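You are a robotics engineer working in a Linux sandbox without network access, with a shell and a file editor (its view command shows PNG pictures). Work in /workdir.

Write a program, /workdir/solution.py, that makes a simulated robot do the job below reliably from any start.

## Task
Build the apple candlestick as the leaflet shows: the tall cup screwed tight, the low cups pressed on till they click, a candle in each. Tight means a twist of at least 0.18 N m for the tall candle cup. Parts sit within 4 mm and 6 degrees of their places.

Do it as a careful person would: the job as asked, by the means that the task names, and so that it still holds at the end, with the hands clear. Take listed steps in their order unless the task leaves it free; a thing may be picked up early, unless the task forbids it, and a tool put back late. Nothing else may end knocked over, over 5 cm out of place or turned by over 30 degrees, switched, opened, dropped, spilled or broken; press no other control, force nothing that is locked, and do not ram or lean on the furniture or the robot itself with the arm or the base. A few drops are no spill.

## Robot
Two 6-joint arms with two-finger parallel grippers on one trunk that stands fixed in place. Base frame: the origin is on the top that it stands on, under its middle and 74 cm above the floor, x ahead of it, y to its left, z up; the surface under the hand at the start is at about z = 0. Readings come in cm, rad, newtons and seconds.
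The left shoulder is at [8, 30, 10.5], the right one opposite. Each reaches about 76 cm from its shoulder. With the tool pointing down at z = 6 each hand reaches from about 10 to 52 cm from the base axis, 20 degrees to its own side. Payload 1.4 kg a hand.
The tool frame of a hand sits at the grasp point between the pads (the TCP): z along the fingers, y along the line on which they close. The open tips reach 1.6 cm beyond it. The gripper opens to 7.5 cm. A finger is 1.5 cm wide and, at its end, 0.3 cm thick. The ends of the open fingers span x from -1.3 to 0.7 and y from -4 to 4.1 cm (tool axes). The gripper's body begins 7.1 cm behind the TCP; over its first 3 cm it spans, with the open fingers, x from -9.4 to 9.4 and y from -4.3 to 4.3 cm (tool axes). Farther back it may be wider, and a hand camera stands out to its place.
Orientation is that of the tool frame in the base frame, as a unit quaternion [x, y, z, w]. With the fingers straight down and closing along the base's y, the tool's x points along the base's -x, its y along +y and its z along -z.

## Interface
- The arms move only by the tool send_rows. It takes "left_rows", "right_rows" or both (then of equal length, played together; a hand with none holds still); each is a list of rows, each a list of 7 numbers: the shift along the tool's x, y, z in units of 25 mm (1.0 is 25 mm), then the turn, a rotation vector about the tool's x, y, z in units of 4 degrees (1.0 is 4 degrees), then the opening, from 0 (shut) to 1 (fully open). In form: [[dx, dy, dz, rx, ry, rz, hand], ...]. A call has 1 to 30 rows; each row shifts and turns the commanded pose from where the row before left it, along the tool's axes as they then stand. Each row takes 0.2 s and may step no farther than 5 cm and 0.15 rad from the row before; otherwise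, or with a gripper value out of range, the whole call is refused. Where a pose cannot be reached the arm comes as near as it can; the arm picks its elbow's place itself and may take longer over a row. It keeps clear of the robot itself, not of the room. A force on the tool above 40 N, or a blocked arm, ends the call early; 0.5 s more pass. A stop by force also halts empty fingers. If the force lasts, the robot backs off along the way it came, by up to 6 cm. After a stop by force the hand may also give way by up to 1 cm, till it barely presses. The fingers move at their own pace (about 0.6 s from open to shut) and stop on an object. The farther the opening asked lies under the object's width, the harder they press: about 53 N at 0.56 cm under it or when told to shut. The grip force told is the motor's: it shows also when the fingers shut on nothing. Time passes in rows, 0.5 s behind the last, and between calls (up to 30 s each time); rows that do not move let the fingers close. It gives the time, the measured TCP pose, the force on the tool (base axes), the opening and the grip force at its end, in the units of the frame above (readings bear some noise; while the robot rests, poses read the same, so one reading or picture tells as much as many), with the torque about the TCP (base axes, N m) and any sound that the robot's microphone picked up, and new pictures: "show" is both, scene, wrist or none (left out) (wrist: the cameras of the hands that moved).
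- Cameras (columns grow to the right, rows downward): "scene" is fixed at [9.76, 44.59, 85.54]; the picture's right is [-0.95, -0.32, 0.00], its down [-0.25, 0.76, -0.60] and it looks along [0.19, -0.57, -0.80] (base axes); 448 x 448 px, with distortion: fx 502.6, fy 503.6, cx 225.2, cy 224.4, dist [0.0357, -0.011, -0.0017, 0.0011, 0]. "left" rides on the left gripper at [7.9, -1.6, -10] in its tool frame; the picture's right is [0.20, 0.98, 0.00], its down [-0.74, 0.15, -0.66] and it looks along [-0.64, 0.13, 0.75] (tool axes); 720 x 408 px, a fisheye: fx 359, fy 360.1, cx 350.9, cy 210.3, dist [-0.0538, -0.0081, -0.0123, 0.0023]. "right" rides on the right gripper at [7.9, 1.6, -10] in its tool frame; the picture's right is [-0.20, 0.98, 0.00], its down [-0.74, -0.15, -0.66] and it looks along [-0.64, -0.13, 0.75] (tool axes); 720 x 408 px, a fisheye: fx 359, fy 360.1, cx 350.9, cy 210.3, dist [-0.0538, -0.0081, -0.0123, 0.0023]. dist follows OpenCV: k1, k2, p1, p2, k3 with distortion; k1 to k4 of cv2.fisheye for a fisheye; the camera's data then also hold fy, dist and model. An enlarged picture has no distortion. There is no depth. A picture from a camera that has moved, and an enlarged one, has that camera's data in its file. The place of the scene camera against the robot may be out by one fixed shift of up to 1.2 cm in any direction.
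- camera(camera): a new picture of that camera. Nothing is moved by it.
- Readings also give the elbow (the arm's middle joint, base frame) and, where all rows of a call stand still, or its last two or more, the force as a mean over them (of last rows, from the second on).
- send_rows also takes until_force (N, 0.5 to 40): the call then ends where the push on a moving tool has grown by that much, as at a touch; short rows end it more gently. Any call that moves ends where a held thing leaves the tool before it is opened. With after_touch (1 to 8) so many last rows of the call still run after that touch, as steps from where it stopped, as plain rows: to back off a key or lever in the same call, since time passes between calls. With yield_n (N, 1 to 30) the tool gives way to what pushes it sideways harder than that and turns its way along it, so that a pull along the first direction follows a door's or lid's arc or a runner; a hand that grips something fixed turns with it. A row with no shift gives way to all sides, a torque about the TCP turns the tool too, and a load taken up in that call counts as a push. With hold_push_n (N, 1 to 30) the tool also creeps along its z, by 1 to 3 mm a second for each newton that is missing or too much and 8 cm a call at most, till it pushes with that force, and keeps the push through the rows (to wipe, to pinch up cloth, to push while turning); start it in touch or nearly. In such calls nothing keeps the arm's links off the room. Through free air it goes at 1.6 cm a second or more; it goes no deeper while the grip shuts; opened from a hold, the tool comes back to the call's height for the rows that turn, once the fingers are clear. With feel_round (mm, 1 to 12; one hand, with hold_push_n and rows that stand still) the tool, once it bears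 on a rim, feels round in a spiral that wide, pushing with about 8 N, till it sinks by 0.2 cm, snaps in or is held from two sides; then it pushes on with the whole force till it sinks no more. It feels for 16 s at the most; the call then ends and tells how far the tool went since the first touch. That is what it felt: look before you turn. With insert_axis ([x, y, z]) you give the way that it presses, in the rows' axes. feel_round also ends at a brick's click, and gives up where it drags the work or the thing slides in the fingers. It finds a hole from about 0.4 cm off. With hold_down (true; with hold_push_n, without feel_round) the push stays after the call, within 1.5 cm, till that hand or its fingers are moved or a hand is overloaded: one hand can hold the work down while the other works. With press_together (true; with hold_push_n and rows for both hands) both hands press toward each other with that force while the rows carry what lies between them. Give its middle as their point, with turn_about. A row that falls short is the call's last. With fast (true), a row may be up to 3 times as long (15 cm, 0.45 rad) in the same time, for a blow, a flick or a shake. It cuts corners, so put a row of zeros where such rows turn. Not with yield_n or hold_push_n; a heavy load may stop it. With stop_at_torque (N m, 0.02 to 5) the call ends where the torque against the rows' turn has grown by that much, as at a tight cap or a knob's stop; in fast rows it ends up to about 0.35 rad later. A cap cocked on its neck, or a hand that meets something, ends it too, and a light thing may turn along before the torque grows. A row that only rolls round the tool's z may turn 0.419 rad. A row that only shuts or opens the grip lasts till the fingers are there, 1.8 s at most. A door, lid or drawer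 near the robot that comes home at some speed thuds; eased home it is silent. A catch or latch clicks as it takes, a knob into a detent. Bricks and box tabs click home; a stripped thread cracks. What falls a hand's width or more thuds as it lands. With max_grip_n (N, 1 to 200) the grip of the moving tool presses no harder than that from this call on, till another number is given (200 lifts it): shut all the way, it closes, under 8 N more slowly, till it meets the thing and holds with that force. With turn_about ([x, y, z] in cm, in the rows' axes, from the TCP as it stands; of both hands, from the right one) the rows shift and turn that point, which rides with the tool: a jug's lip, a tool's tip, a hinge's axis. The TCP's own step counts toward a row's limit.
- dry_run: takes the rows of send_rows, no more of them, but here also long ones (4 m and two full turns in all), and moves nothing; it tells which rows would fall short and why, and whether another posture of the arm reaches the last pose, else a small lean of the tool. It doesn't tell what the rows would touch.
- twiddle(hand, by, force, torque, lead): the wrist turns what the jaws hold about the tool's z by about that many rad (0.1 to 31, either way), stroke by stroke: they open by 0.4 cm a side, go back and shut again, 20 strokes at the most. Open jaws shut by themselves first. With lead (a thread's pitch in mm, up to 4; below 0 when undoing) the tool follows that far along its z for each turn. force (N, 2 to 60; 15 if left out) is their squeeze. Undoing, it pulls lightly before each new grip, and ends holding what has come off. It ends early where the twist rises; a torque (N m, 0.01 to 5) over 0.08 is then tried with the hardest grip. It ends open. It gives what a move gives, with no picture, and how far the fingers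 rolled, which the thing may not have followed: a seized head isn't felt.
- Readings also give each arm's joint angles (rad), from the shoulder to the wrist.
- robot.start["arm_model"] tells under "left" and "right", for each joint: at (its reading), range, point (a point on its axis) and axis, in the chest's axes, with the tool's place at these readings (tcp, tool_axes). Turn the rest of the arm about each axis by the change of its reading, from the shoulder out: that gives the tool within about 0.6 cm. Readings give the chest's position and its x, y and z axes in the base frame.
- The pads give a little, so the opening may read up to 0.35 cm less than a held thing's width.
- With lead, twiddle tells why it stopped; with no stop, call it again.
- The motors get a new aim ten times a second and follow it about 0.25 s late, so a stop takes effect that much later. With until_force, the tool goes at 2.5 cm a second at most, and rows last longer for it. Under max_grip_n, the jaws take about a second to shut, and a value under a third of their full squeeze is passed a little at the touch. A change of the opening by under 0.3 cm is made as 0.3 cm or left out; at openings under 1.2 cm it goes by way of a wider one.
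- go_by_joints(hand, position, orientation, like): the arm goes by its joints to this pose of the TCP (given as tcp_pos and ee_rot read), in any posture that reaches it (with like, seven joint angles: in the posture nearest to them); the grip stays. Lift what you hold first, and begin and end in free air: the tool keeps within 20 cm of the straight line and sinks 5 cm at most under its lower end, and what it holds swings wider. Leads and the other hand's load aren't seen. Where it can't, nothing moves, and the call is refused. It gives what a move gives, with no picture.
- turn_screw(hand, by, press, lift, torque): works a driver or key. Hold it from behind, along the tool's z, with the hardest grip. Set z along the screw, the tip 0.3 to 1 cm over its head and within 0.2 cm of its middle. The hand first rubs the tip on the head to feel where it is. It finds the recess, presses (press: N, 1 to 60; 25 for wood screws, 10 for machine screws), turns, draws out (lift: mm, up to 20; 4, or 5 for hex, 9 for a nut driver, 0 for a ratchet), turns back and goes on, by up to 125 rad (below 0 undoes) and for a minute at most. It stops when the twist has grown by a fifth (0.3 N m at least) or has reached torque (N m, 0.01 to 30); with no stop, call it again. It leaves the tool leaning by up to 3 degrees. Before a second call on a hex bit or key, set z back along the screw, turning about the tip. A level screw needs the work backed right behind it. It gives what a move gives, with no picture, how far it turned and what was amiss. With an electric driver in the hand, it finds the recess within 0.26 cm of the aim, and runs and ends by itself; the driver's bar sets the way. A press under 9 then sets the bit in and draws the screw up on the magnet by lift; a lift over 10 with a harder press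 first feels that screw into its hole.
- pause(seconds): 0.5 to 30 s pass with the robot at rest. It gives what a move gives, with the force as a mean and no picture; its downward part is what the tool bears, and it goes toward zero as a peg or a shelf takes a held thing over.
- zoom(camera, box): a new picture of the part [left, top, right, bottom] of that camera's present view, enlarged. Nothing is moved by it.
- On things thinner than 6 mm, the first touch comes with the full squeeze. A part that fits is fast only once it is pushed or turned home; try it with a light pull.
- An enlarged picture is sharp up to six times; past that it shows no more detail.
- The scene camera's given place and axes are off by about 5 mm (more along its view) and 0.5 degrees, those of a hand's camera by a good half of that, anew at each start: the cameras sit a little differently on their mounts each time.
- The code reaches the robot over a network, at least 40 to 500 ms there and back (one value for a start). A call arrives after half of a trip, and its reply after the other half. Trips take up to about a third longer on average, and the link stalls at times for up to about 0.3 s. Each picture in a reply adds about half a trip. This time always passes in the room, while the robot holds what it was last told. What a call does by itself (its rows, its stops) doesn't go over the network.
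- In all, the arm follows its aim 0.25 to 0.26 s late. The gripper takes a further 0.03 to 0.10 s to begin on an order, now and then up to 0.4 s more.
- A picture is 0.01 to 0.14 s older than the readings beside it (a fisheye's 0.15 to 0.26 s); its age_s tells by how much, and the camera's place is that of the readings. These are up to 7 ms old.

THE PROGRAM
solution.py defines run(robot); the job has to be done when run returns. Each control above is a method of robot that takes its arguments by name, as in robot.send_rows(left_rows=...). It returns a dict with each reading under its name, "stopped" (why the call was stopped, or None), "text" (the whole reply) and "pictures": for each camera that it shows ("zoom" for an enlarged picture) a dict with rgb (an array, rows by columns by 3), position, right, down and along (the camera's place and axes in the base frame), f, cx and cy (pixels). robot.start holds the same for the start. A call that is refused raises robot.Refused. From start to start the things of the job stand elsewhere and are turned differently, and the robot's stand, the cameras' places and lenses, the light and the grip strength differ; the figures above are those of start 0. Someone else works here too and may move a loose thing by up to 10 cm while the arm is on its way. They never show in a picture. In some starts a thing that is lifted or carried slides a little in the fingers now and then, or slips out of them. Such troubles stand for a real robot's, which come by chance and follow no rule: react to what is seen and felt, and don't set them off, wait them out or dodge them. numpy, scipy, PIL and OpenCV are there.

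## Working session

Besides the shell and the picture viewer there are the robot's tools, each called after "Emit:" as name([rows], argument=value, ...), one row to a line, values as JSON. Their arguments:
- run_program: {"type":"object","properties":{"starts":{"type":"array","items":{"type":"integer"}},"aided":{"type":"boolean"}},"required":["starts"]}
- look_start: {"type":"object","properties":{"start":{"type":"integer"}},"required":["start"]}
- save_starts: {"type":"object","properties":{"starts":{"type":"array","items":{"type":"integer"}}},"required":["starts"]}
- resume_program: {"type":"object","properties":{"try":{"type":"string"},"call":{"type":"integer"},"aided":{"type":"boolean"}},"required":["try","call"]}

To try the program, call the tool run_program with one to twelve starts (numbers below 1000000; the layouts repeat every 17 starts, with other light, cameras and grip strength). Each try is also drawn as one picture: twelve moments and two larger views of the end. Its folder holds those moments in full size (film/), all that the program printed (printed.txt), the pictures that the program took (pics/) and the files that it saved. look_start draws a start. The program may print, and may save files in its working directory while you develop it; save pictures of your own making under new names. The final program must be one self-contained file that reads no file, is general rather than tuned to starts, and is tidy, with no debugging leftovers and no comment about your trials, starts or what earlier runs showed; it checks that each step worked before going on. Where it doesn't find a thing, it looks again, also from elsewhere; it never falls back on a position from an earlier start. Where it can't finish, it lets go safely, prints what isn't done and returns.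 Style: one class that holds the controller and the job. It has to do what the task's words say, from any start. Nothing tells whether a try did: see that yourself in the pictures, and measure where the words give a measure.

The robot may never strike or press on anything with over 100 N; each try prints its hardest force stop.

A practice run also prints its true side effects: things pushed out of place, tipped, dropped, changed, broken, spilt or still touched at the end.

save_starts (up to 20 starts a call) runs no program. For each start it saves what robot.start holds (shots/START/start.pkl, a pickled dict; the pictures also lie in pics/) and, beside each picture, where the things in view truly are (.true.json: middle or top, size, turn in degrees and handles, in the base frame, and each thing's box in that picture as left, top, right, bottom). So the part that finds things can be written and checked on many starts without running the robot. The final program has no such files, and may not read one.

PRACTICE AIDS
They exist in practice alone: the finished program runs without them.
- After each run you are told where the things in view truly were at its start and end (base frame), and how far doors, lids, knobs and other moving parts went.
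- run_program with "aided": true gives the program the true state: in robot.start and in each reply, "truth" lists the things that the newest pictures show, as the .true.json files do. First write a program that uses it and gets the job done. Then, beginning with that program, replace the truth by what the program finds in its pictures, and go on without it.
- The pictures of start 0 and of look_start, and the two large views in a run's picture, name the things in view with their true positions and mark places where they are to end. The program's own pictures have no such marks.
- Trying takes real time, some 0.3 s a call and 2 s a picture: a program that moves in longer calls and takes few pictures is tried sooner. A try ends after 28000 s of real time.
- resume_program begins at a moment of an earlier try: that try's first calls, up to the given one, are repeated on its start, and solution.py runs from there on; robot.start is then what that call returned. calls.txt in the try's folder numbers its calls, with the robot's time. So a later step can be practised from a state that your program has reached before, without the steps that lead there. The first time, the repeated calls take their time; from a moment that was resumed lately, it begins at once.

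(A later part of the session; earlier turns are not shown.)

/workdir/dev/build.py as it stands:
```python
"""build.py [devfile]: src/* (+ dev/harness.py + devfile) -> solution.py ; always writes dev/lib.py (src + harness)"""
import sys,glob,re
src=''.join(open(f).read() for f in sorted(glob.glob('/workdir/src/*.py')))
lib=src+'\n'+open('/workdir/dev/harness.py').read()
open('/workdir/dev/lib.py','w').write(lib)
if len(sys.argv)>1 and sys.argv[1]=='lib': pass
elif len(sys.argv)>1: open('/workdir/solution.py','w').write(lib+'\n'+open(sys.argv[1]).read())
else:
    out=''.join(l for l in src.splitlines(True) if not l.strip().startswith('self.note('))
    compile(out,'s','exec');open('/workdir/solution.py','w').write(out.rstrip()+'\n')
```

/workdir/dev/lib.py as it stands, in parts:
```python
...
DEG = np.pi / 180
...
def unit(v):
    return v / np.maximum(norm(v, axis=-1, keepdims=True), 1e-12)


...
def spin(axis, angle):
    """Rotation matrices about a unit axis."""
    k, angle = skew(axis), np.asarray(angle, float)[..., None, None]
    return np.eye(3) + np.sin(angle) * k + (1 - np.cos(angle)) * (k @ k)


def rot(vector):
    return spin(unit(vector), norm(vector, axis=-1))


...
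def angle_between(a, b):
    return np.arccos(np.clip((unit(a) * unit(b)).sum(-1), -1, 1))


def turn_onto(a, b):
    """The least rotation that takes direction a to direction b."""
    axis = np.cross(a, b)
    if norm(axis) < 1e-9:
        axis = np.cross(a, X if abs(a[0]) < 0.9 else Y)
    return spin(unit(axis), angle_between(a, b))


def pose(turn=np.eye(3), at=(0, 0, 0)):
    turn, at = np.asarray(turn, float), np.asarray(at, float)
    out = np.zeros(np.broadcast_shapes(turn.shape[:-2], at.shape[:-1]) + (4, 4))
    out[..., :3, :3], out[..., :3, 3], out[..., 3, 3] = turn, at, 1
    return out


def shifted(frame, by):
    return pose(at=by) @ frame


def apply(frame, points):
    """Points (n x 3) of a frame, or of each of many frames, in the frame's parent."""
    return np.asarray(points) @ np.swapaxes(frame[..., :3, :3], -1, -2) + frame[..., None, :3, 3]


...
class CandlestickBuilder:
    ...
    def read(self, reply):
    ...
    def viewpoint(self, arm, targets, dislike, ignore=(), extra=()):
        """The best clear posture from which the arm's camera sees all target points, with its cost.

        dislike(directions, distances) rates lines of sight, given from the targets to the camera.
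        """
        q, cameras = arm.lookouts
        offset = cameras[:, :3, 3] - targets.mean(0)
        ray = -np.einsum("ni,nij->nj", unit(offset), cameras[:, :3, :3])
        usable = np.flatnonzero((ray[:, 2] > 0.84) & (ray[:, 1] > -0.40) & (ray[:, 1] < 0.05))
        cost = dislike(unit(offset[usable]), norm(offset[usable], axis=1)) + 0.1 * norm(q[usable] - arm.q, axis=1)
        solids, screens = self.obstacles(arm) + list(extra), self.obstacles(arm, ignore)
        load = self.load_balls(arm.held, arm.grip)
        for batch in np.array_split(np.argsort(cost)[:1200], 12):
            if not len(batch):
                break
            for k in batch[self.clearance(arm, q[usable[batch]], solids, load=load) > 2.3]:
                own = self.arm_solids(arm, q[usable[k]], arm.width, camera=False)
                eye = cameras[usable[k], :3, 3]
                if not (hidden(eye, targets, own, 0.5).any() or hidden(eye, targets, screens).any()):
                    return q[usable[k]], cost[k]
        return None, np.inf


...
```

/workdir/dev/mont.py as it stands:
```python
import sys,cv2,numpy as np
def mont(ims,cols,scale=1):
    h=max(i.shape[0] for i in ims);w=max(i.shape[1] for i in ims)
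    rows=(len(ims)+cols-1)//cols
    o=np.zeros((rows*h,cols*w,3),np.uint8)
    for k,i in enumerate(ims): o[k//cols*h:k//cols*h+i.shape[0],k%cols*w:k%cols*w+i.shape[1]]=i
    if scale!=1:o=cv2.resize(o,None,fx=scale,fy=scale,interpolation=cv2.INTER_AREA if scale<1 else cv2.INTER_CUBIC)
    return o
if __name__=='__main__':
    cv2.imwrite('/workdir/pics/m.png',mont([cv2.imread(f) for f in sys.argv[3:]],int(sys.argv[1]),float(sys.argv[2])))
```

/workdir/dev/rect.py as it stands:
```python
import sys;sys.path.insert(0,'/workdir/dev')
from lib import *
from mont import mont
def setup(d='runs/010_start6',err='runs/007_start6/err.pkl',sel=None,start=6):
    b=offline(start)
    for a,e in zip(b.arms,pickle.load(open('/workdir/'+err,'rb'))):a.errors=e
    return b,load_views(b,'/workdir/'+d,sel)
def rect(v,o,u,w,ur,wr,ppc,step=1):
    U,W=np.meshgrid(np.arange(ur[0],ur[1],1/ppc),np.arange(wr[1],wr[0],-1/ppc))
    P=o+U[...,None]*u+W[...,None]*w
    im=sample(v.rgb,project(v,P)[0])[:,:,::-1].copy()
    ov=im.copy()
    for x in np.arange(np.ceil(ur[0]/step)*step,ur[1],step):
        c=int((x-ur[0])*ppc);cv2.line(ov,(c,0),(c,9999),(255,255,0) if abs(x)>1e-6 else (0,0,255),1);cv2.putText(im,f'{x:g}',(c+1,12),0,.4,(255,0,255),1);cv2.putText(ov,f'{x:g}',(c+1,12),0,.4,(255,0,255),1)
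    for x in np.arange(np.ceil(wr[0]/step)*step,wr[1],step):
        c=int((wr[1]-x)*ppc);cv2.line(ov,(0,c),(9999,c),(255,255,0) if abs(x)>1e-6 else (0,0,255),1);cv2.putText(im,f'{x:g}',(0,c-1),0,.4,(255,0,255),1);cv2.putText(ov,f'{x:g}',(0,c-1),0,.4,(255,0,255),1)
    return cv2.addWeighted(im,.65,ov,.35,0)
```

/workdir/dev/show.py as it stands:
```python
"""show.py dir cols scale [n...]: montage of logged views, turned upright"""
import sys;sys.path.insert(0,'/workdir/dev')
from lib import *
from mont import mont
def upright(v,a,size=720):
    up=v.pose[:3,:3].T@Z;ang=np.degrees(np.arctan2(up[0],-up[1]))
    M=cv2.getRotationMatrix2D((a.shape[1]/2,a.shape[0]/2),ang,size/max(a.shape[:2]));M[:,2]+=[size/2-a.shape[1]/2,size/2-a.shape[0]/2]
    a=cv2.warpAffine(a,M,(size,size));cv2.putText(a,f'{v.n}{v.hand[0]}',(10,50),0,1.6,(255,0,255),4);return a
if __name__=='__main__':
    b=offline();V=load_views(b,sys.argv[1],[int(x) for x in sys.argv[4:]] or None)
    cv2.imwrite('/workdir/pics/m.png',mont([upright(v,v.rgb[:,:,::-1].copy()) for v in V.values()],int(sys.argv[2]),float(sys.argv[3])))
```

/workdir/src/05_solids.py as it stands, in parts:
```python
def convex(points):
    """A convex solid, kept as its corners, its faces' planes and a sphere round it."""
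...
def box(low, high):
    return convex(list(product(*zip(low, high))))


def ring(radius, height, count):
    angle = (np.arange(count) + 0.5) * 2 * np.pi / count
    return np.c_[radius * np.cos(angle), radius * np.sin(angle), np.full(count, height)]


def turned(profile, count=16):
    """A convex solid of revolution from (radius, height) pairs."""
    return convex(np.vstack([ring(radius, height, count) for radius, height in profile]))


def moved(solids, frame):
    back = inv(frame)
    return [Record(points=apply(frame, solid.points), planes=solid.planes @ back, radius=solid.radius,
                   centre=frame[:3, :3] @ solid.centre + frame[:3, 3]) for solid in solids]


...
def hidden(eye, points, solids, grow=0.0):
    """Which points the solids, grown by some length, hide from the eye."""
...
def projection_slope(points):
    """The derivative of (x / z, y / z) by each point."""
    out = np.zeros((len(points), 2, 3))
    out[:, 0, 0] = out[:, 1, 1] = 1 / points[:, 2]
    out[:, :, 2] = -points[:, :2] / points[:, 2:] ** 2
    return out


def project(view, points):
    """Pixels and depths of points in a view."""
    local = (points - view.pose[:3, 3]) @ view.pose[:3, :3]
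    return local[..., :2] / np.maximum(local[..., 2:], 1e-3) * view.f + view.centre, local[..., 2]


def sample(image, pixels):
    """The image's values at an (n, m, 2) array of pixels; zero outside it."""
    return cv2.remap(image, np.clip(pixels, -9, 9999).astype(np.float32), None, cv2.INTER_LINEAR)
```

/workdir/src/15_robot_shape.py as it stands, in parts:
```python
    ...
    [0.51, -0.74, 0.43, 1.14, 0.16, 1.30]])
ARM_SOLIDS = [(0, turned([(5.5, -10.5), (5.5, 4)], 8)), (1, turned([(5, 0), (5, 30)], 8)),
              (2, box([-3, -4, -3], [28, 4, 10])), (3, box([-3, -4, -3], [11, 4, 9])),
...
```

View /workdir/pics/m.png

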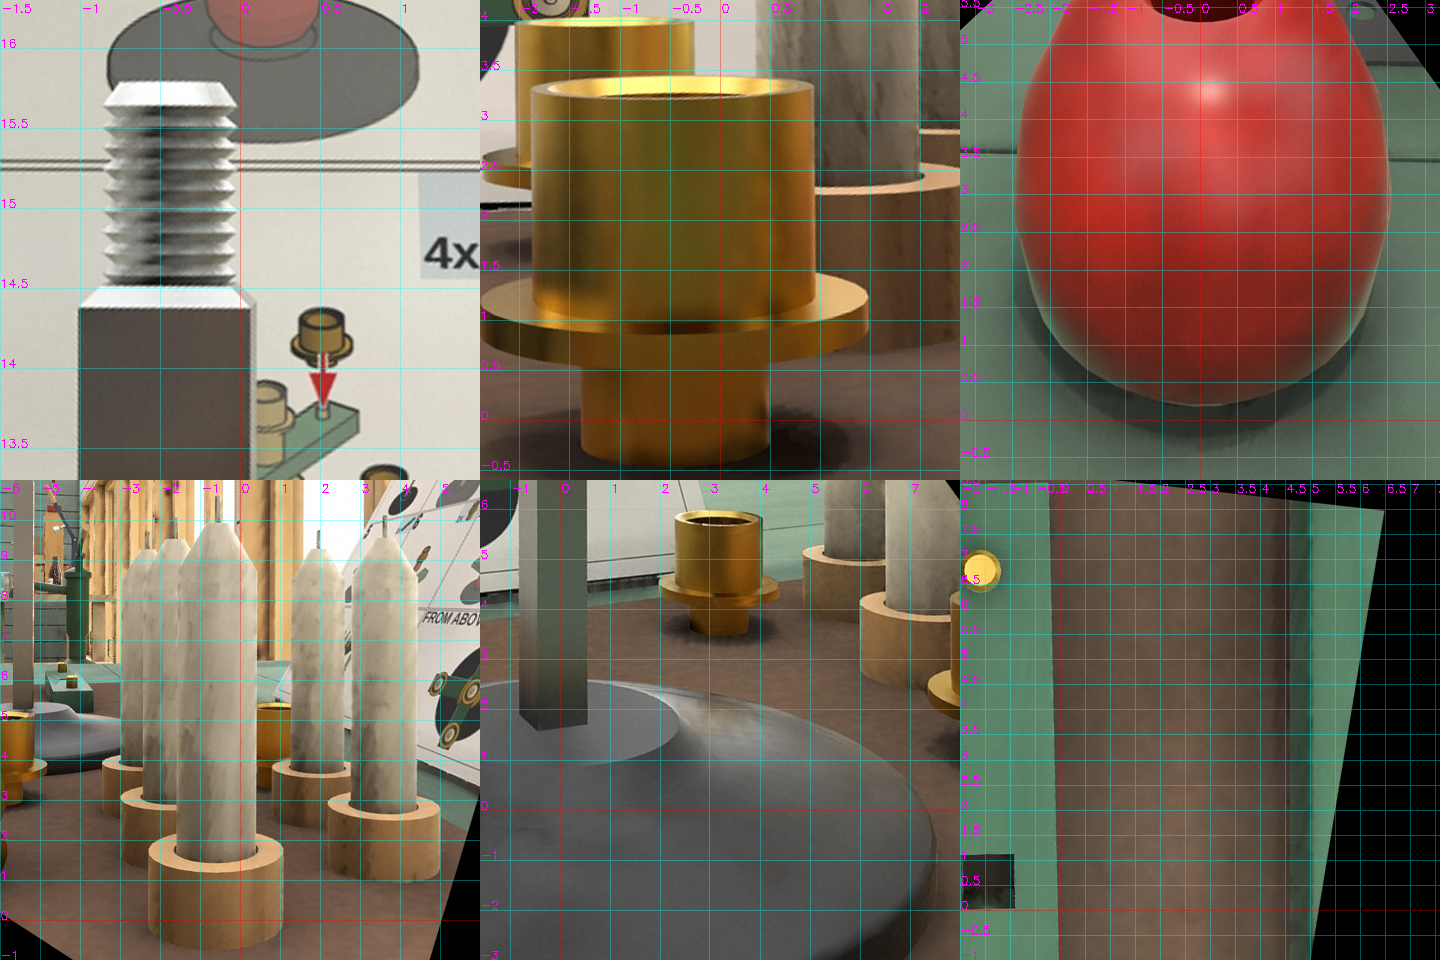

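```bash
cd /workdir; python3 - <<'E'
s=open('src/15_robot_shape.py').read()
s=s[:s.index('ARM_SOLIDS')]+'''
# The robot's shape: as solids (link, solid) for what it hides, and as balls for what it might touch.
ARM_SOLIDS = [(0, turned([(5.5, -10.5), (5.5, 4)], 8)), (1, turned([(5, 0), (5, 30)], 8)),
              (2, box([-3, -4, -3], [28, 4, 10])), (3, box([-3, -4, -3], [11, 4, 9])),
              (4, box([-4, -3, -3], [8, 3, 3])), (6, box([-9.9, -4.3, -8.8], [0.7, 4.3, -6.3])),
              (6, box([-9.7, -2.2, -11], [-7, 2.2, -8.8]))]
CAMERA_SOLIDS = [box([-1.3, -1.3, -3.6], [1.3, 1.3, -0.5])]
FINGER_SOLIDS = [
    convex([[x, y, z] for back, thick, z in [(-0.6, 0.3, 1.6), (-3.3, 0.85, -1.2)]
            for x in (back, 0.65) for y in (0, thick)]),
    convex([[x, y, z] for back, thick, z in [(-3.3, 0.85, -1.2), (-6.3, 2.1, -4.1)]
            for x in (back, 0.65) for y in (0, thick)]),
    convex([[x, y, z] for back, thick, z in [(-6.3, 2.1, -4.1), (-9.4, 2.6, -5.3), (-9.4, 2.6, -7)]
            for x in (back, 0.65) for y in (0, thick)])]


def balls(start, end, count):
    return np.linspace(start, end, count)


ARM_BALLS = np.vstack([balls([1, 0, 0, 8, 6], [1, 0, 0, 26.4, 6], 4),
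                       balls([2, 3, 0, 6, 5.5], [2, 24.5, 0, 6, 5.5], 6),
                       balls([3, 0, 0, 0, 5.5], [3, 7.4, 0, 6, 5.5], 3),
                       balls([4, -1, 0, 0, 4], [4, 5.5, 0, 0, 3.2], 4),
                       balls([6, -0.4, -3.4, -7.5, 1.5], [6, -0.4, 3.4, -7.5, 1.5], 5),
                       balls([6, -8.5, -3, -8.2, 2.3], [6, -8.5, 3, -8.2, 2.3], 3),
                       balls([6, -1, 0, -12.2, 1], [6, 7, 0, -11.7, 2], 5)])
CAMERA_BALLS = balls([0, 0, -1.5, 2.0], [0, 0, -2.7, 2.0], 2)
FINGER_BALLS = np.vstack([balls([0.4, 0.15, 1.35, 0.25], [0.2, 0.42, -1.2, 0.5], 5),
                          balls([-0.5, 0.15, 1.35, 0.25], [-2.7, 0.42, -1.2, 0.5], 6),
                          balls([0.1, 0.6, -2.1, 0.7], [-0.4, 1.3, -5.8, 1.5], 4),
                          balls([-3.3, 0.6, -2.1, 0.7], [-5.9, 1.2, -5.3, 1.4], 4),
                          balls([-3, 1.3, -5.8, 1.5], [-8.3, 1.3, -6.2, 1.5], 2),
                          balls([-0.7, 0.3, 0, 0.35], [-2.3, 0.9, -3.4, 1.0], 4)])
'''
open('src/15_robot_shape.py','w').write(s)
E
cat > src/20_parts.py <<'E'


# ---------------------------------------------------------------- the parts

def ramp(value, zero, one):
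    return np.clip((value - zero) / (one - zero), 0, 1)


def likeness(rgb, colour):
    """How much pixels look like a material's colour, from 0 to 1."""
    red, green, blue = np.moveaxis(rgb.astype(np.float32) + 4, -1, 0)
    if colour == "yellow":
        return ramp((green - blue) / red, 0.26, 0.38) * ramp(green / red, 1.12, 1.02)
    if colour == "red":
        return ramp(green / red, 0.58, 0.46) * ramp((green - blue) / red, 0.22, 0.14)
    if colour == "green":
        return ramp(red / green, 0.85, 0.72)
    if colour == "wax":
        return ramp(blue / red, 0.66, 0.76) * ramp(abs(green / red - 0.95), 0.12, 0.07) * ramp(red, 70, 110)
    if colour == "iron":
        return ramp(abs(green / red - 1), 0.16, 0.08) * ramp(red, 150, 120)
    if colour == "brown":
        return ramp(abs(green / red - 0.76), 0.17, 0.11) * ramp((green - blue) / red, 0.28, 0.2)
    return np.ones_like(red)


def edges(profile, colour, spacing, sides=48, stretch=(1, 1), at=(0, 0, 0)):
    """Points along the edges of a surface turned from (radius, height) pairs; with four sides it is square.

    Gives the colour and, for each point, its place, its edge's direction and the normals on either side.
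    """
    grid = np.stack([ring(radius / np.cos(np.pi / sides), height, sides) for radius, height in profile])
    grid = grid * [*stretch, 1] + at
    onward = np.roll(grid, -1, 1)
    faces = unit(np.cross(onward[1:] - grid[:-1], grid[1:] - onward[:-1]))
    around = np.stack([grid[1:-1], (onward - grid)[1:-1], faces[:-1], faces[1:]], 2)
    upward = np.stack([grid[:-1], np.diff(grid, axis=0), faces, np.roll(faces, 1, 1)], 2).swapaxes(0, 1)
    found = np.vstack([around.reshape(-1, 4, 3), upward.reshape(-1, 4, 3)])
    found = found[angle_between(found[:, 2], found[:, 3]) > 0.01]
    ends = np.r_[0, np.cumsum(norm(found[:, 1], axis=1))]
    share, index = np.modf(np.interp(np.arange(spacing / 2, ends[-1], spacing), ends, np.arange(len(ends))))
    found = found[index.astype(int)]
    found[:, 0] += share[:, None] * found[:, 1]
    found[:, 1] = unit(found[:, 1])
    return colour, found


def make_shape(outline, solids, **more):
    corners = np.vstack([solid.points for solid in solids])
    middle = (corners.min(0) + corners.max(0)) / 2
    skin = np.vstack([corners] + [points[:, 0] for _, points in outline])
    skin = skin[np.unique(np.round(skin / 1.2), axis=0, return_index=True)[1]]
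    return Record(outline=outline, solids=solids, corners=corners, skin=skin, middle=middle, colour=outline[0][0],
                  radius=norm(corners - middle, axis=1).max(), height=corners[:, 2].max(), **more)


def cup_shape(stem, flange):
    top = flange + 2.5
    profile = [(0.42, 0.6), (0.42, 0.12), (0.54, 0), (stem, 0), (stem, flange), (1.85, flange), (1.85, flange + 0.3),
               (1.35, flange + 0.3), (1.35, top), (1.2, top), (1.05, top - 0.15), (1.05, top - 0.2)]
    return make_shape([edges(profile, "yellow", 0.25)], [turned(profile[k:k + 2]) for k in (3, 5, 7)])


def bead_shape(colour):
    angles = np.linspace(-1.13, 1.13, 11)
    profile = list(zip(2.7 * np.cos(angles), 2.3 + 2.3 * np.sin(angles) / np.sin(1.13)))
    hole = [(0.8, 0.3), (0.8, 0.25), (1.05, 0), (1.15, 0)]
    return make_shape([edges(profile, colour, 0.25), edges(hole, colour, 0.2),
                       edges([(radius, 4.6 - height) for radius, height in hole[::-1]], colour, 0.2)],
                      [turned(profile)])


def bar_shape(length):
    pegs = np.array([[side * (length / 2 - 1.8), 0, BAR_THICKNESS] for side in (1, -1)])
    peg = [(0.4, 0), (0.4, 0.8), (0.3, 0.9)]
    outline = [edges([(0.1, 0), (1, 0), (1, BAR_THICKNESS), (0.1, BAR_THICKNESS)], "green", 0.6, 4, (length / 2, 1.4)),
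               edges([(1, BAR_THICKNESS), (0.54, BAR_THICKNESS), (0.54, 0), (1, 0)], None, 0.2, 4)]
    outline += [edges([(0.5, 0), *peg, (0.1, 0.9)], "yellow", 0.2, at=at) for at in pegs]
    solids = [box([-length / 2, -1.4, 0], [length / 2, 1.4, BAR_THICKNESS])]
    return make_shape(outline, solids + [moved([turned(peg)], pose(at=at))[0] for at in pegs], pegs=pegs)


def foot_shape():
    disc = [(7, 0), (7, 0.7), (2.5, 2.2)]
    post = [(1, 2.2), (0.5, 2.2), (0.5, 14.35), (0.36, 14.5), (0.3, 14.5)]
    thread = [(0.365, 14.5), (0.365, 15.5), (0.39, 15.58), (0.32, 15.7)]
    return make_shape([edges([(6, 0), *disc, (2, 2.2)], "iron", 0.8, 96), edges(post, None, 0.25, 4),
                       edges([*thread, (0.1, 15.7)], None, 0.08)],
                      [turned(disc, 24), box([-0.5, -0.5, 2.2], [0.5, 0.5, 14.4]), turned(thread)])


def candle_shape():
    profile = [(1, 0), (1, 8.8), (0.3, 10)]
    return make_shape([edges([(0.1, 0), *profile, (0.1, 10)], "wax", 0.25)], [turned(profile)])


BOARD_TOP, BAR_THICKNESS = 1.2, 1.6
SHAPES = {
    "board": make_shape([edges([(0.1, 0), (1, 0), (1, BOARD_TOP), (0.1, BOARD_TOP)], "brown", 1.5, 4, (32, 13))],
                        [box([-32, -13, 0], [32, 13, BOARD_TOP])]),
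    "holder": make_shape([edges([(2, 0), (1.65, 0), (1.65, 1.8), (1.15, 1.8), (1.15, 1.7)], None, 0.4)],
                         [turned([(1.65, 0), (1.65, 1.8)])]),
    "foot": foot_shape(), "red bead": bead_shape("red"), "yellow bead": bead_shape("yellow"),
    "long bar": bar_shape(21.2), "short bar": bar_shape(16.0),
    "tall cup": cup_shape(1.1, 2.6), "low cup": cup_shape(0.9, 0.9), "candle": candle_shape()}


def make_part(kind, frame):
    return Record(kind=kind, shape=SHAPES[kind], pose=frame, seat=None)


def middle_of(part):
    return apply(part.pose, [part.shape.middle])[0]
E
cat > src/25_fitting.py <<'E'


# ---------------------------------------------------------------- fitting outlines to pictures

OFFSETS = np.arange(-11, 12)


def reduced(view, level):
    """The view's picture, halved in size so many times."""
    if level not in view.maps:
        view.maps[level] = cv2.pyrDown(reduced(view, level - 1)) if level else cv2.GaussianBlur(view.rgb, (3, 3), 0.6)
    return view.maps[level]


def visible_outline(view, part, screens):
    """The part's outline in a view: points, outward directions, whether they are rims, and colours."""
    eye = view.pose[:3, 3]
    local_eye = (eye - part.pose[:3, 3]) @ part.pose[:3, :3]
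    found = np.vstack([points for _, points in part.shape.outline])
    piece = np.repeat(np.arange(len(part.shape.outline)), [len(points) for _, points in part.shape.outline])
    sight = unit(local_eye - found[:, 0])
    facing = (np.einsum("nki,ni->nk", found[:, 2:], sight) > 0).sum(1)
    sharp = (found[:, 2] * found[:, 3]).sum(1) < 0.8
    keep = np.flatnonzero(((facing == 1) | (facing == 2) & sharp) & (abs((found[:, 1] * sight).sum(1)) < 0.96))
    pixels, depth = project(view, apply(part.pose, found[keep, 0]))
    keep = keep[(sample(view.valid, pixels[None])[0] > 0) & (depth > 2)]
    keep = keep[~hidden(local_eye, found[keep, 0] + 0.4 * sight[keep], part.shape.solids, -0.02)]
    keep = keep[~hidden(eye, apply(part.pose, found[keep, 0] + 0.8 * sight[keep]), screens)]
    keep = keep[~hidden(eye, apply(part.pose, found[keep, 0]), view.robot, 0.2)]
    outward = np.cross(found[keep, 1], sight[keep])
    outward *= np.where((outward * found[keep, 2:].sum(1)).sum(1) < 0, -1, 1)[:, None]
    return apply(part.pose, found[keep, 0]), unit(outward) @ part.pose[:3, :3].T, facing[keep] == 1, piece[keep]


def edge_evidence(view, part, screens, step):
    """Looks across the part's outline in steps of about that length, for edges that run along it."""
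    points, outward, rim, piece = visible_outline(view, part, screens)
    if len(points) < 8:
        return None
    pixels, depth = project(view, points)
    normal = unit((outward @ view.pose[:3, :3])[:, :2])
    stride = max(step * view.f / np.median(depth), 1.0)
    level = int(np.log2(stride) + 0.3)
    across = pixels[:, None] + stride * OFFSETS[:, None] * normal[:, None]
    along = 1.5 * stride * normal[:, None, ::-1] * [1, -1]
    strips = np.array([sample(reduced(view, level), (across + side * along) / 2 ** level) for side in (-1, 0, 1)])
    light = np.log(strips.astype(np.float32) + 25)
    slope = norm(np.gradient(light.mean(0), axis=1), axis=-1)
    clutter = norm(light[2] - light[0], axis=-1) / 3
    before, here, after = slope[:, 2:-4], slope[:, 3:-3], slope[:, 4:-2]
    strength = here ** 2 / (here ** 2 + 0.035 ** 2 + 6 * clutter[:, 3:-3] ** 2) * ((here >= before) & (here > after))
    strength *= ndimage.minimum_filter1d(sample(view.valid, across), 5, axis=1)[:, 3:-3]
    favour = np.ones_like(strength)
    for k, (colour, _) in enumerate(part.shape.outline):
        if colour and (piece == k).any():
            like = likeness(strips[1, piece == k], colour)
            inner, outer = (like[:, 1:-5] + like[:, 2:-4]) / 2, (like[:, 4:-2] + like[:, 5:-1]) / 2
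            favour[piece == k] = 0.3 + np.where(rim[piece == k, None], 0.7 * inner + 2 * np.maximum(inner - outer, 0),
                                                0.7 * np.maximum(inner, outer))
    peak = np.clip(0.5 * (after - before) / np.maximum(2 * here - before - after, 1e-6), -0.5, 0.5)
    lens = projection_slope((points - view.pose[:3, 3]) @ view.pose[:3, :3]) @ view.pose[:3, :3].T
    push = np.einsum("ni,nij->nj", normal, lens) * view.f / stride
    return Record(strength=strength * favour, offset=OFFSETS[3:-3] + peak, push=push,
                  slope=np.c_[push, np.cross(points - middle_of(part), push)])


def fit(views, parts, spreads, steps, screens=(), slack=0.2):
    """Moves the parts till their outlines lie on the edges in the views, searching from coarse to fine steps.

    A spread tells how far a part may be off its present pose: three shifts and three turns. Each view may
    itself be shifted by its slack. Sets each part's scores (the share of its outline that each view confirms),
    its counts (of outline points in each view) and its score over all views.
    """
    size = 6 * len(parts)
    give = np.r_[np.ravel(spreads), np.repeat(np.broadcast_to(slack, len(views)), 3)]
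    views = [Record(**vars(view)) for view in views]
    total, hold = np.zeros(len(give)), np.diag(give ** -2.0)
    for step in steps:
        found, slopes = {}, []
        for (i, part), (j, view) in product(enumerate(parts), enumerate(views)):
            others = [solid for each in parts if each is not part for solid in moved(each.shape.solids, each.pose)]
            if evidence := edge_evidence(view, part, others + list(screens), step):
                found[i, j] = evidence
                slopes.append(np.zeros((len(evidence.push), len(give))))
                slopes[-1][:, 6 * i:6 * i + 6] = evidence.slope
                slopes[-1][:, size + 3 * j:size + 3 * j + 3] = -evidence.push
        for part in parts:
            part.scores, part.counts, part.score = np.zeros(len(views)), np.zeros(len(views)), 0.0
        if not found:
            break
        slope, change = np.vstack(slopes), np.zeros(len(give))
        strength, offset = (np.vstack([getattr(each, name) for each in found.values()]) for name in ("strength", "offset"))
        for width in (3.5, 2.8, 2.2, 1.7, 1.3, 1.1):
            match = strength * np.exp(-0.5 * ((offset - (slope @ change)[:, None]) / width) ** 2)
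            match /= (match.sum(1, keepdims=True) + 0.4) * (2 * width) ** 2
            hold = (slope.T * match.sum(1)) @ slope + np.diag(give ** -2.0)
            change = np.linalg.solve(hold, slope.T @ (match * offset).sum(1) - total / give ** 2)
        total += change
        for part, move in zip(parts, change[:size].reshape(-1, 6)):
            middle = middle_of(part)
            part.pose = pose(rot(move[3:]), middle + move[:3]) @ shifted(part.pose, -middle)
        for view, move in zip(views, change[size:].reshape(-1, 3)):
            view.pose = shifted(view.pose, move)
        for ((i, j), evidence), slope in zip(found.items(), slopes):
            miss = evidence.offset - (slope @ change)[:, None]
            parts[i].scores[j] = (np.minimum(evidence.strength, 1) * np.exp(-(miss / 1.6) ** 4)).max(1).mean()
            parts[i].counts[j] = len(miss)
            parts[i].score = parts[i].scores @ parts[i].counts / parts[i].counts.sum()
    return Record(views=views, doubt=inv(hold)[:size, :size])


E
cat >> dev/rect.py <<'E'
from show import upright
def overlay(v,parts,screens=(),crop=None,col=(255,0,255)):
    im=v.rgb[:,:,::-1].copy();k=1;o=np.zeros(2)
    if crop is not None:
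        c,d=project(v,crop[0]);h=crop[1]*v.f/d;k=360/h;o=c-h
        im=cv2.warpAffine(im,np.array([[k,0,-o[0]*k],[0,k,-o[1]*k]]),(720,720),flags=cv2.INTER_CUBIC)
    for p in parts:
        oth=[s for q in parts if q is not p for s in moved(q.shape.solids,q.pose)]
        P,_,rim,_=visible_outline(v,p,oth+list(screens))
        for x,r in zip((project(v,P)[0]-o)*k,rim):cv2.circle(im,tuple(int(t) for t in x*8),14,col if r else (255,255,0),-1,cv2.LINE_AA,3)
    return upright(v,im)
def save(ims,cols,scale):cv2.imwrite('/workdir/pics/m.png',mont(ims,cols,scale))
E
python3 dev/build.py lib; cat > dev/f1.py <<'E'
from rect import *
b,V=setup();ims=[]
def at(kind,c,axis=Z,yaw=0):
    R=turn_onto(Z,unit(np.array(axis,float)))@spin(Z,yaw*DEG);return make_part(kind,pose(R,np.array(c)-R@SHAPES[kind].middle))
def dirs(t):return [spin(Z,a*DEG)@spin(Y,t*DEG)@Z for a in range(0,360,30)]
jobs=[([at('foot',[34,6.5,9.05],Z,85)],[66,69,72,75,78]),([at('short bar',[37.5,27,2.45],Z,90)],[80,83,86]),([at('long bar',[45.5,29.7,2.45],Z,89)],[86]),
([at('yellow bead',[27.9,44,2.7],d) for d in dirs(103)],[89,92,95]),([at('red bead',[14.7,22.1,2.3])],[97]),([at('tall cup',[31.6,-12.6,2.9],d) for d in dirs(75)],[102,106,110]),
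([at('low cup',[25.1,-26.7,1.8],d) for d in dirs(54)],[113,116,119]),([at('low cup',[33,-4.5,2.9])],[122]),([at('candle',[38.5,-18,6.2])],[126,128])]
out={}
for H,ns in jobs:
    c=middle_of(H[0]);t=time.time();vs=[V[n] for n in ns]
    rs=[fit(vs,[p],[[.01]*3+[.3 if len(H)>1 else .02]*3],[.25,.25,.12,.06,.03,.02],slack=.5) for p in H]
    k=np.argmax([p.score for p in H]);p=H[k];print(p.kind,np.array([h.score for h in H]),'tilt',angle_between(p.pose[:3,2],Z)/DEG,(time.time()-t)/len(H))
    for v,w,s in zip(vs,rs[k].views,p.scores):print('  ',v.n,v.hand,(w.pose-v.pose)[:3,3],round(s,2),v.motors);ims.append(overlay(w,[p]));out[v.n,p.kind]=(w.pose,p.pose)
pickle.dump(out,open('/workdir/dev/f1.pkl','wb'))
save(ims,6,.4)
E
python3 dev/f1.py
```

```text
foot [0.62] tilt 0.36969373671195344 0.07667994499206543
   66 left [ 0.51 -0.47 -0.07] 0.7 [-1.06 -0.32  0.53  1.01 -0.58 -1.27]
   69 left [ 0.71 -0.4  -0.03] 0.7 [-0.11 -0.17  0.69  0.53  0.88 -0.14]
   72 left [-0.16 -0.36  0.19] 0.26 [-0.61 -0.39  0.5   0.47  0.26  1.36]
   75 left [ 0.86 -0.41  0.09] 0.68 [-1.12  0.12 -0.06  0.92 -0.75  1.46]
   78 left [ 0.95 -0.63 -0.04] 0.75 [-0.54 -0.83  1.1   0.37  0.15 -0.49]
short bar [0.6] tilt 0.42853910689803315 0.04756927490234375
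   80 left [ 0.15 -0.97  0.09] 0.16 [-0.07 -0.54  1.08  0.02  0.23  0.41]
   83 left [ 1.46 -0.56 -0.04] 0.88 [ 0.43  0.4  -0.03  1.12  0.7  -0.59]
   86 left [ 1.32 -0.48 -0.11] 0.78 [-0.33 -0.22  0.28  0.74 -0.49  1.77]
long bar [0.71] tilt 0.2387739240161648 0.018415451049804688
   86 left [ 1.36 -0.57  0.01] 0.71 [-0.33 -0.22  0.28  0.74 -0.49  1.77]
yellow bead [0.28 0.23 0.25 0.29 0.29 0.39 0.34 0.33 0.26 0.22 0.23 0.34] tilt 92.38645786993567 0.03651950756708781
   89 left [ 1.71 -0.82 -0.25] 0.39 [ 0.68  0.57 -0.19  1.33  0.14  1.51]
   92 left [ 1.4  -0.49  0.47] 0.44 [ 0.08  0.21  0.37  0.99 -0.73  1.19]
   95 left [ 1.58 -0.65 -0.11] 0.34 [-0.1  -0.11  0.59  0.91 -0.63 -1.13]
red bead [0.3] tilt 1.6212092090370334 0.018827438354492188
   97 left [ 1.47  0.05 -0.42] 0.3 [ 0.18 -0.    0.54  1.38  0.14 -1.73]
tall cup [0.17 0.18 0.25 0.42 0.41 0.16 0.14 0.13 0.15 0.22 0.17 0.12] tilt 75.86131600255813 0.04458099603652954
   102 right [-0.52 -0.67  0.31] 0.41 [ 1.21 -0.08  0.62  1.33  0.89  1.4 ]
   106 right [ 0.6   0.36 -0.2 ] 0.35 [-0.04 -0.62  1.25 -0.12 -0.6  -1.38]
   110 right [ 0.53 -0.37 -0.05] 0.49 [ 1.13 -0.35  1.1  -0.16  0.99  1.59]
low cup [0.15 0.16 0.15 0.16 0.14 0.16 0.16 0.13 0.45 0.43 0.43 0.14] tilt 56.37396481908157 0.04290082057317098
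   113 right [ 1.15 -0.29  0.11] 0.46 [-0.33  0.33  0.23  1.21 -0.14  1.94]
   116 right [ 0.27  0.05 -0.17] 0.35 [ 0.86 -0.58  1.09  0.59  0.8   1.65]
   119 right [ 0.38 -0.08  0.34] 0.52 [-0.51 -0.32  0.81  0.88 -0.44  1.25]
low cup [0.47] tilt 0.47661686063458863 0.01675581932067871
   122 right [-0.47 -0.46  0.09] 0.47 [1.23 0.28 0.31 1.14 0.89 1.38]
candle [0.59] tilt 0.9144011749429611 0.024280548095703125
   126 right [ 0.55 -0.23  0.09] 0.55 [-0.24  0.1   0.42  0.59 -0.89 -0.83]
   128 right [ 0.45 -0.54  0.08] 0.69 [-0.18  0.05  0.41  0.64 -0.76  1.46]
```

View /workdir/pics/m.png

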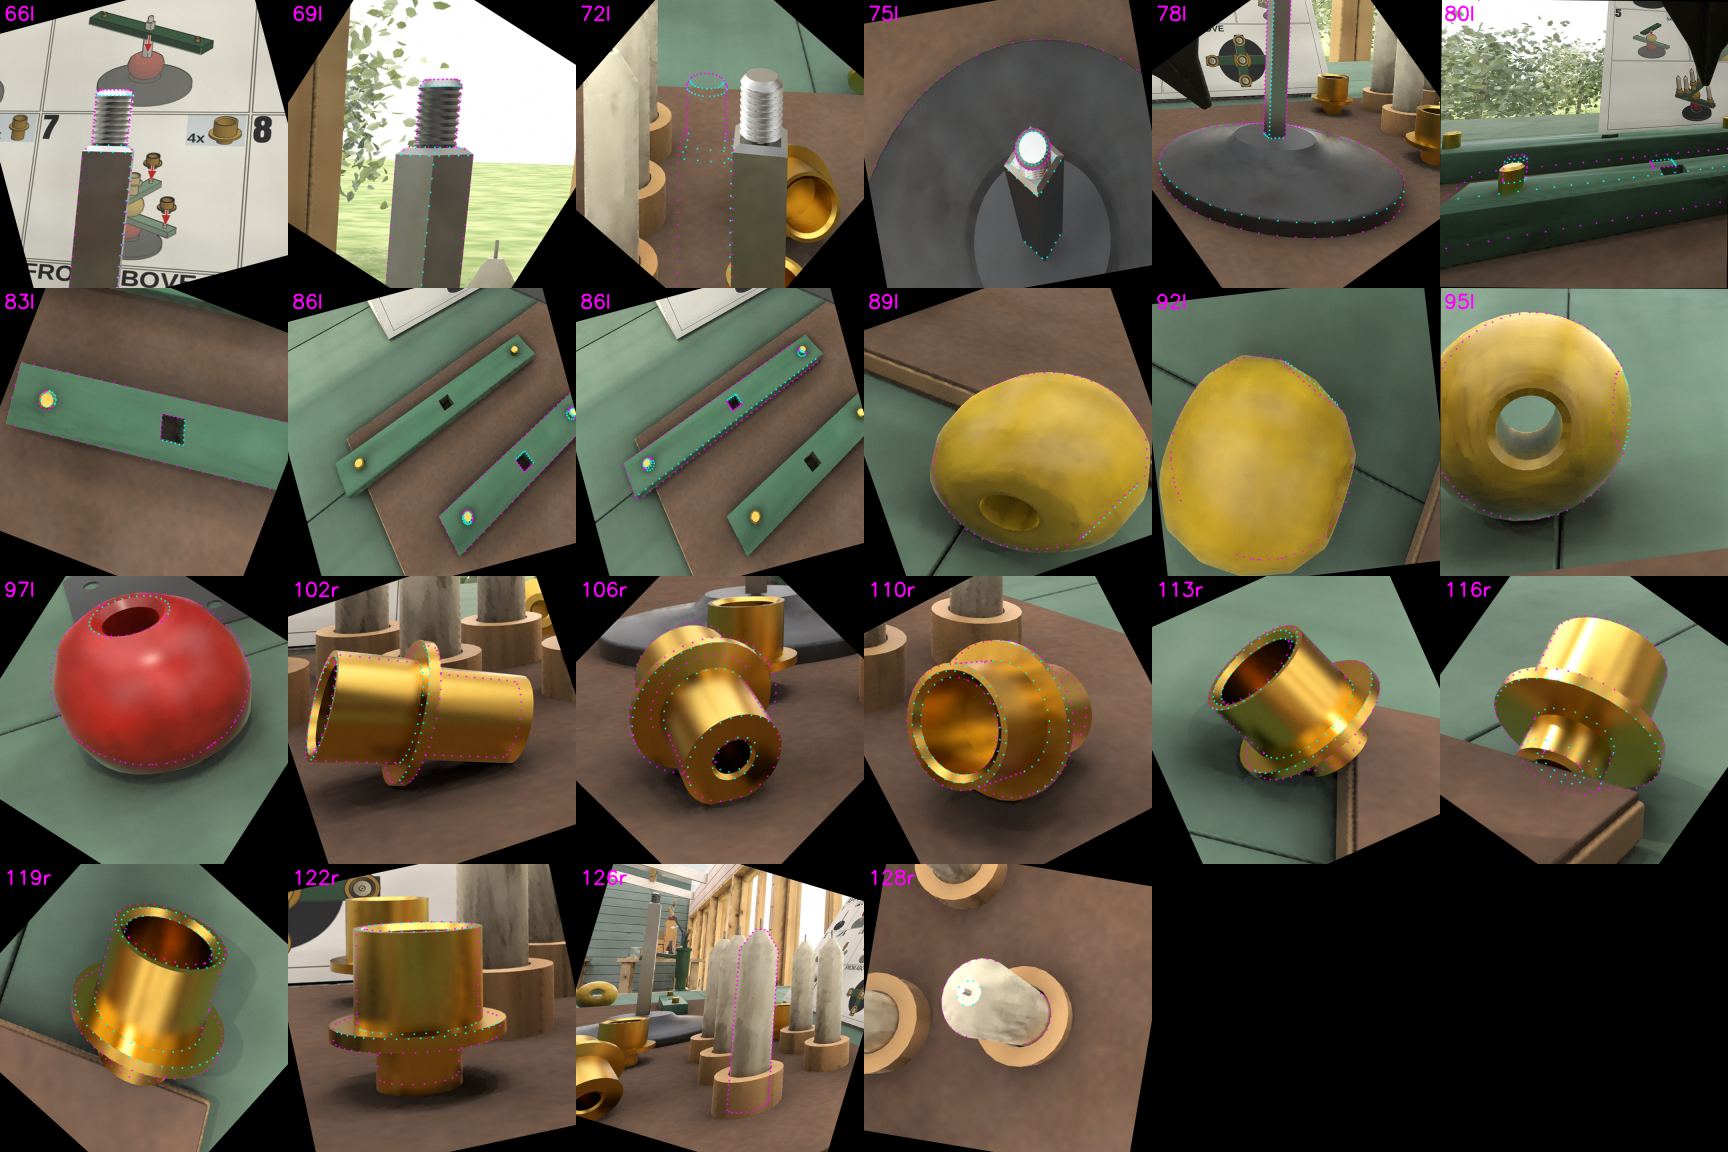

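```bash
cd /workdir
ls runs/010_start6 runs/010_start6/film | head -40; python3 - <<'E'
import sys,json;sys.path.insert(0,'/workdir/dev')
from rect import *
for s in range(17):
    st=pickle.load(open(f'shots/{s}/start.pkl','rb'))
    t=[t for t in json.load(open(f'shots/{s}/pics/000_scene.true.json'))['things'] if 'board' in t['name']]
    print(s,st['chest position'],st['chest axes'][0],t and (t[0]['centre'],t[0]['yaw']))
b,V=setup();F=pickle.load(open('dev/f1.pkl','rb'))
def side(n,k,ur,wr,ppc,axis=None,step=.5):
    v=V[n];v.pose,P=F[n,k];o=P[:3,3]
    if axis is None:axis=P[:3,2]
    else:o=o+2.3*P[:3,2]
    u=unit(np.cross(o-v.pose[:3,3],axis));print(n,unit(v.pose[:3,3]-o)@axis,norm(v.pose[:3,3]-o));return rect(v,o,u,axis,ur,wr,ppc,step)
ax=unit(np.array([-.03,-.97,.22]))
save([side(102,'tall cup',(-2.5,2.5),(-.5,5.5),110),side(92,'yellow bead',(-3,3),(-3,3),110,ax)],2,1)
E
```

```text
runs/010_start6:
calls.txt
film
film.png
log.txt
pics
printed.txt
solution.py
views.pkl

runs/010_start6/film:
00_170s.png
01_194s.png
02_207s.png
03_234s.png
04_267s.png
05_302s.png
06_319s.png
07_359s.png
08_400s.png
09_448s.png
10_473s.png
11_508s.png
0 [0.0, 0.02, 10.5] [1.0, 0.0, 0.0] ([36.0, -3.0, 1.5], -90.0)
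1 [0.01, 0.01, 10.51] [1.0, 0.0, 0.0] ([36.0, -3.0, 1.5], -90.0)
2 [0.01, -0.0, 10.49] [1.0, 0.0, 0.0] ([30.6, 2.0, 1.5], -88.0)
3 [0.01, 0.02, 10.5] [1.0, 0.0, 0.0] ([36.0, 2.0, 1.5], -90.0)
4 [-0.02, -0.02, 10.48] [1.0, 0.0, 0.0] ([35.8, 3.3, 1.5], -89.0)
5 [0.01, -0.02, 10.49] [1.0, 0.0, 0.0] ([30.7, 12.5, 1.5], -88.0)
6 [-0.0, -0.03, 10.51] [1.0, 0.0, 0.0] ([36.0, 7.0, 1.5], -90.0)
7 [0.01, -0.0, 10.51] [1.0, 0.0, 0.0] ([31.0, 7.0, 1.5], -90.0)
8 [-0.02, 0.01, 10.5] [1.0, 0.0, 0.0] ([36.0, -3.0, 1.5], -90.0)
9 [-0.01, 0.0, 10.5] [1.0, 0.0, 0.0] ([36.0, -8.0, 1.5], -90.0)
10 [0.0, 0.0, 10.48] [1.0, 0.0, 0.0] ([35.9, 2.7, 1.5], -89.0)
11 [0.0, -0.0, 10.51] [1.0, 0.0, 0.0] ([36.0, 12.0, 1.5], -90.0)
12 [-0.01, -0.0, 10.5] [1.0, 0.0, 0.0] ([31.0, -3.0, 1.5], -90.0)
13 [-0.0, -0.01, 10.49] [1.0, 0.0, 0.0] ([36.0, 12.0, 1.5], -90.0)
14 [-0.01, -0.01, 10.51] [1.0, 0.0, 0.0] []
15 [-0.01, 0.02, 10.49] [1.0, 0.0, 0.0] []
16 [-0.0, 0.01, 10.53] [1.0, 0.0, 0.0] ([36.0, 2.0, 1.5], -90.0)
102 0.35501740107174157 25.718305154165172
92 0.212215658212997 20.642697908318485
```

View /workdir/pics/m.png

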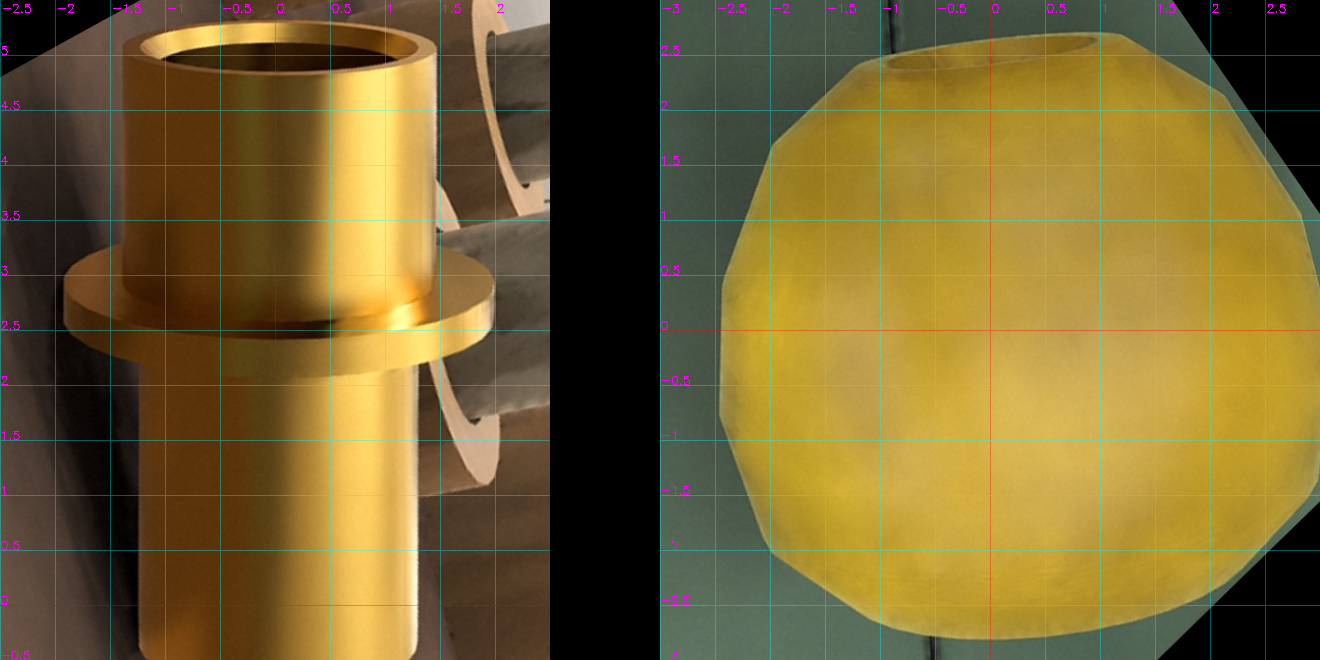

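```bash
cd /workdir; cat > dev/f2.py <<'E'
from rect import *
b,V=setup();F=pickle.load(open('/workdir/dev/f1.pkl','rb'));ims=[]
def cup(d):
    st,fz,ft,fr,sr,sl,cr,ir,cd,hc,hr,hd=d;top=fz+ft+sl
    pr=[(hr,.6),(hr,hd),(hc,0),(st,0),(st,fz),(fr,fz),(fr,fz+ft),(sr,fz+ft),(sr,top),(cr,top),(ir,top-cd),(ir,top-cd-.05)]
    return make_shape([edges(pr,'yellow',.12)],[turned(pr[k:k+2]) for k in(3,5,7)])
def bead(d):
    r0,h,r1,z1,r2,z2,hc,hr,hd=d
    half=[(hr,h-hd-.05),(hr,h-hd),(hc,h),(r0,h),(r1,z1),(r2,z2)];pr=[(r,2.3-z) for r,z in half]+[(r,2.3+z) for r,z in half[::-1]]
    return make_shape([edges(pr,'yellow',.12)],[turned(pr[3:-3])])
def tune(mk,d,P,ns,scr=()):
    d=np.array(d,float);vs=[V[n] for n in ns]
    p=Record(shape=mk(d),pose=P);r=fit(vs,[p],[[1]*3+[.2]*3],[.25,.25,.12,.06,.06,.03],scr,slack=.15);vs=r.views;P=p.pose
    def sc(d,st):
        q=Record(shape=mk(d),pose=P);r=fit(vs,[q],[[.2]*3+[.05]*3],[st*1.5,st],scr,slack=.05);return q.score,q,r
    for st,dd in((.04,(.1,.05)),(.025,(.1,.05,.025)),(.015,(.05,.025,.012)),(.015,(.025,.012))):
        best,q,r=sc(d,st)
        for k in range(len(d)):
            for x in dd:
                for s in(1,-1):
                    e=d.copy();e[k]+=s*x;c=sc(e,st)
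                    if c[0]>best+.002:best,q,r=c;d=e
        P=q.pose;vs=r.views
    print(d,best,middle_of(q));ims.extend(overlay(v,[q],scr) for v in vs)
tune(cup,[1.25,2.95,.35,1.95,1.42,2.15,1.27,1.07,.2,.55,.42,.12],F[102,'tall cup'][1]@pose(at=[0,0,-.4]),[102,106,110])
tune(cup,[.93,.9,.35,1.95,1.42,2.15,1.27,1.07,.2,.55,.42,.12],shifted(F[113,'low cup'][1],[-.4,.1,0]),[113,116,119],[box([22.8,-24.8,0],[50,30,1.3])])
tune(cup,[.93,.9,.35,1.95,1.42,2.15,1.27,1.07,.2,.55,.42,.12],shifted(F[122,'low cup'][1],[-.6,.45,0]),[122])
R=turn_onto(Z,unit(np.array([-.1,-.97,.22])))
tune(bead,[1.2,2.3,2.05,1.75,2.65,.6,.97,.78,.2],pose(R,np.array([26.3,44.6,2.8])-2.3*R[:,2]),[89,92,95])
save(ims,5,.42)
E
python3 dev/f2.py
```

```text
[1.26 2.95 0.37 1.95 1.42 2.14 1.26 1.09 0.18 0.56 0.55 0.22] 0.6565050192080245 [ 31.68 -11.96   2.53]
[0.66 0.82 0.33 1.95 1.42 2.12 1.27 1.09 0.15 0.45 0.42 0.12] 0.7738095688135486 [ 24.43 -26.81   1.4 ]
[0.96 1.19 0.34 1.97 1.43 2.16 1.42 1.17 0.2  0.55 0.42 0.12] 0.7796092259151167 [33.76 -4.08  2.64]
[1.35 2.25 2.1  1.75 2.65 0.46 1.07 0.78 0.1 ] 0.5583202298214189 [26.21 44.62  2.91]
```

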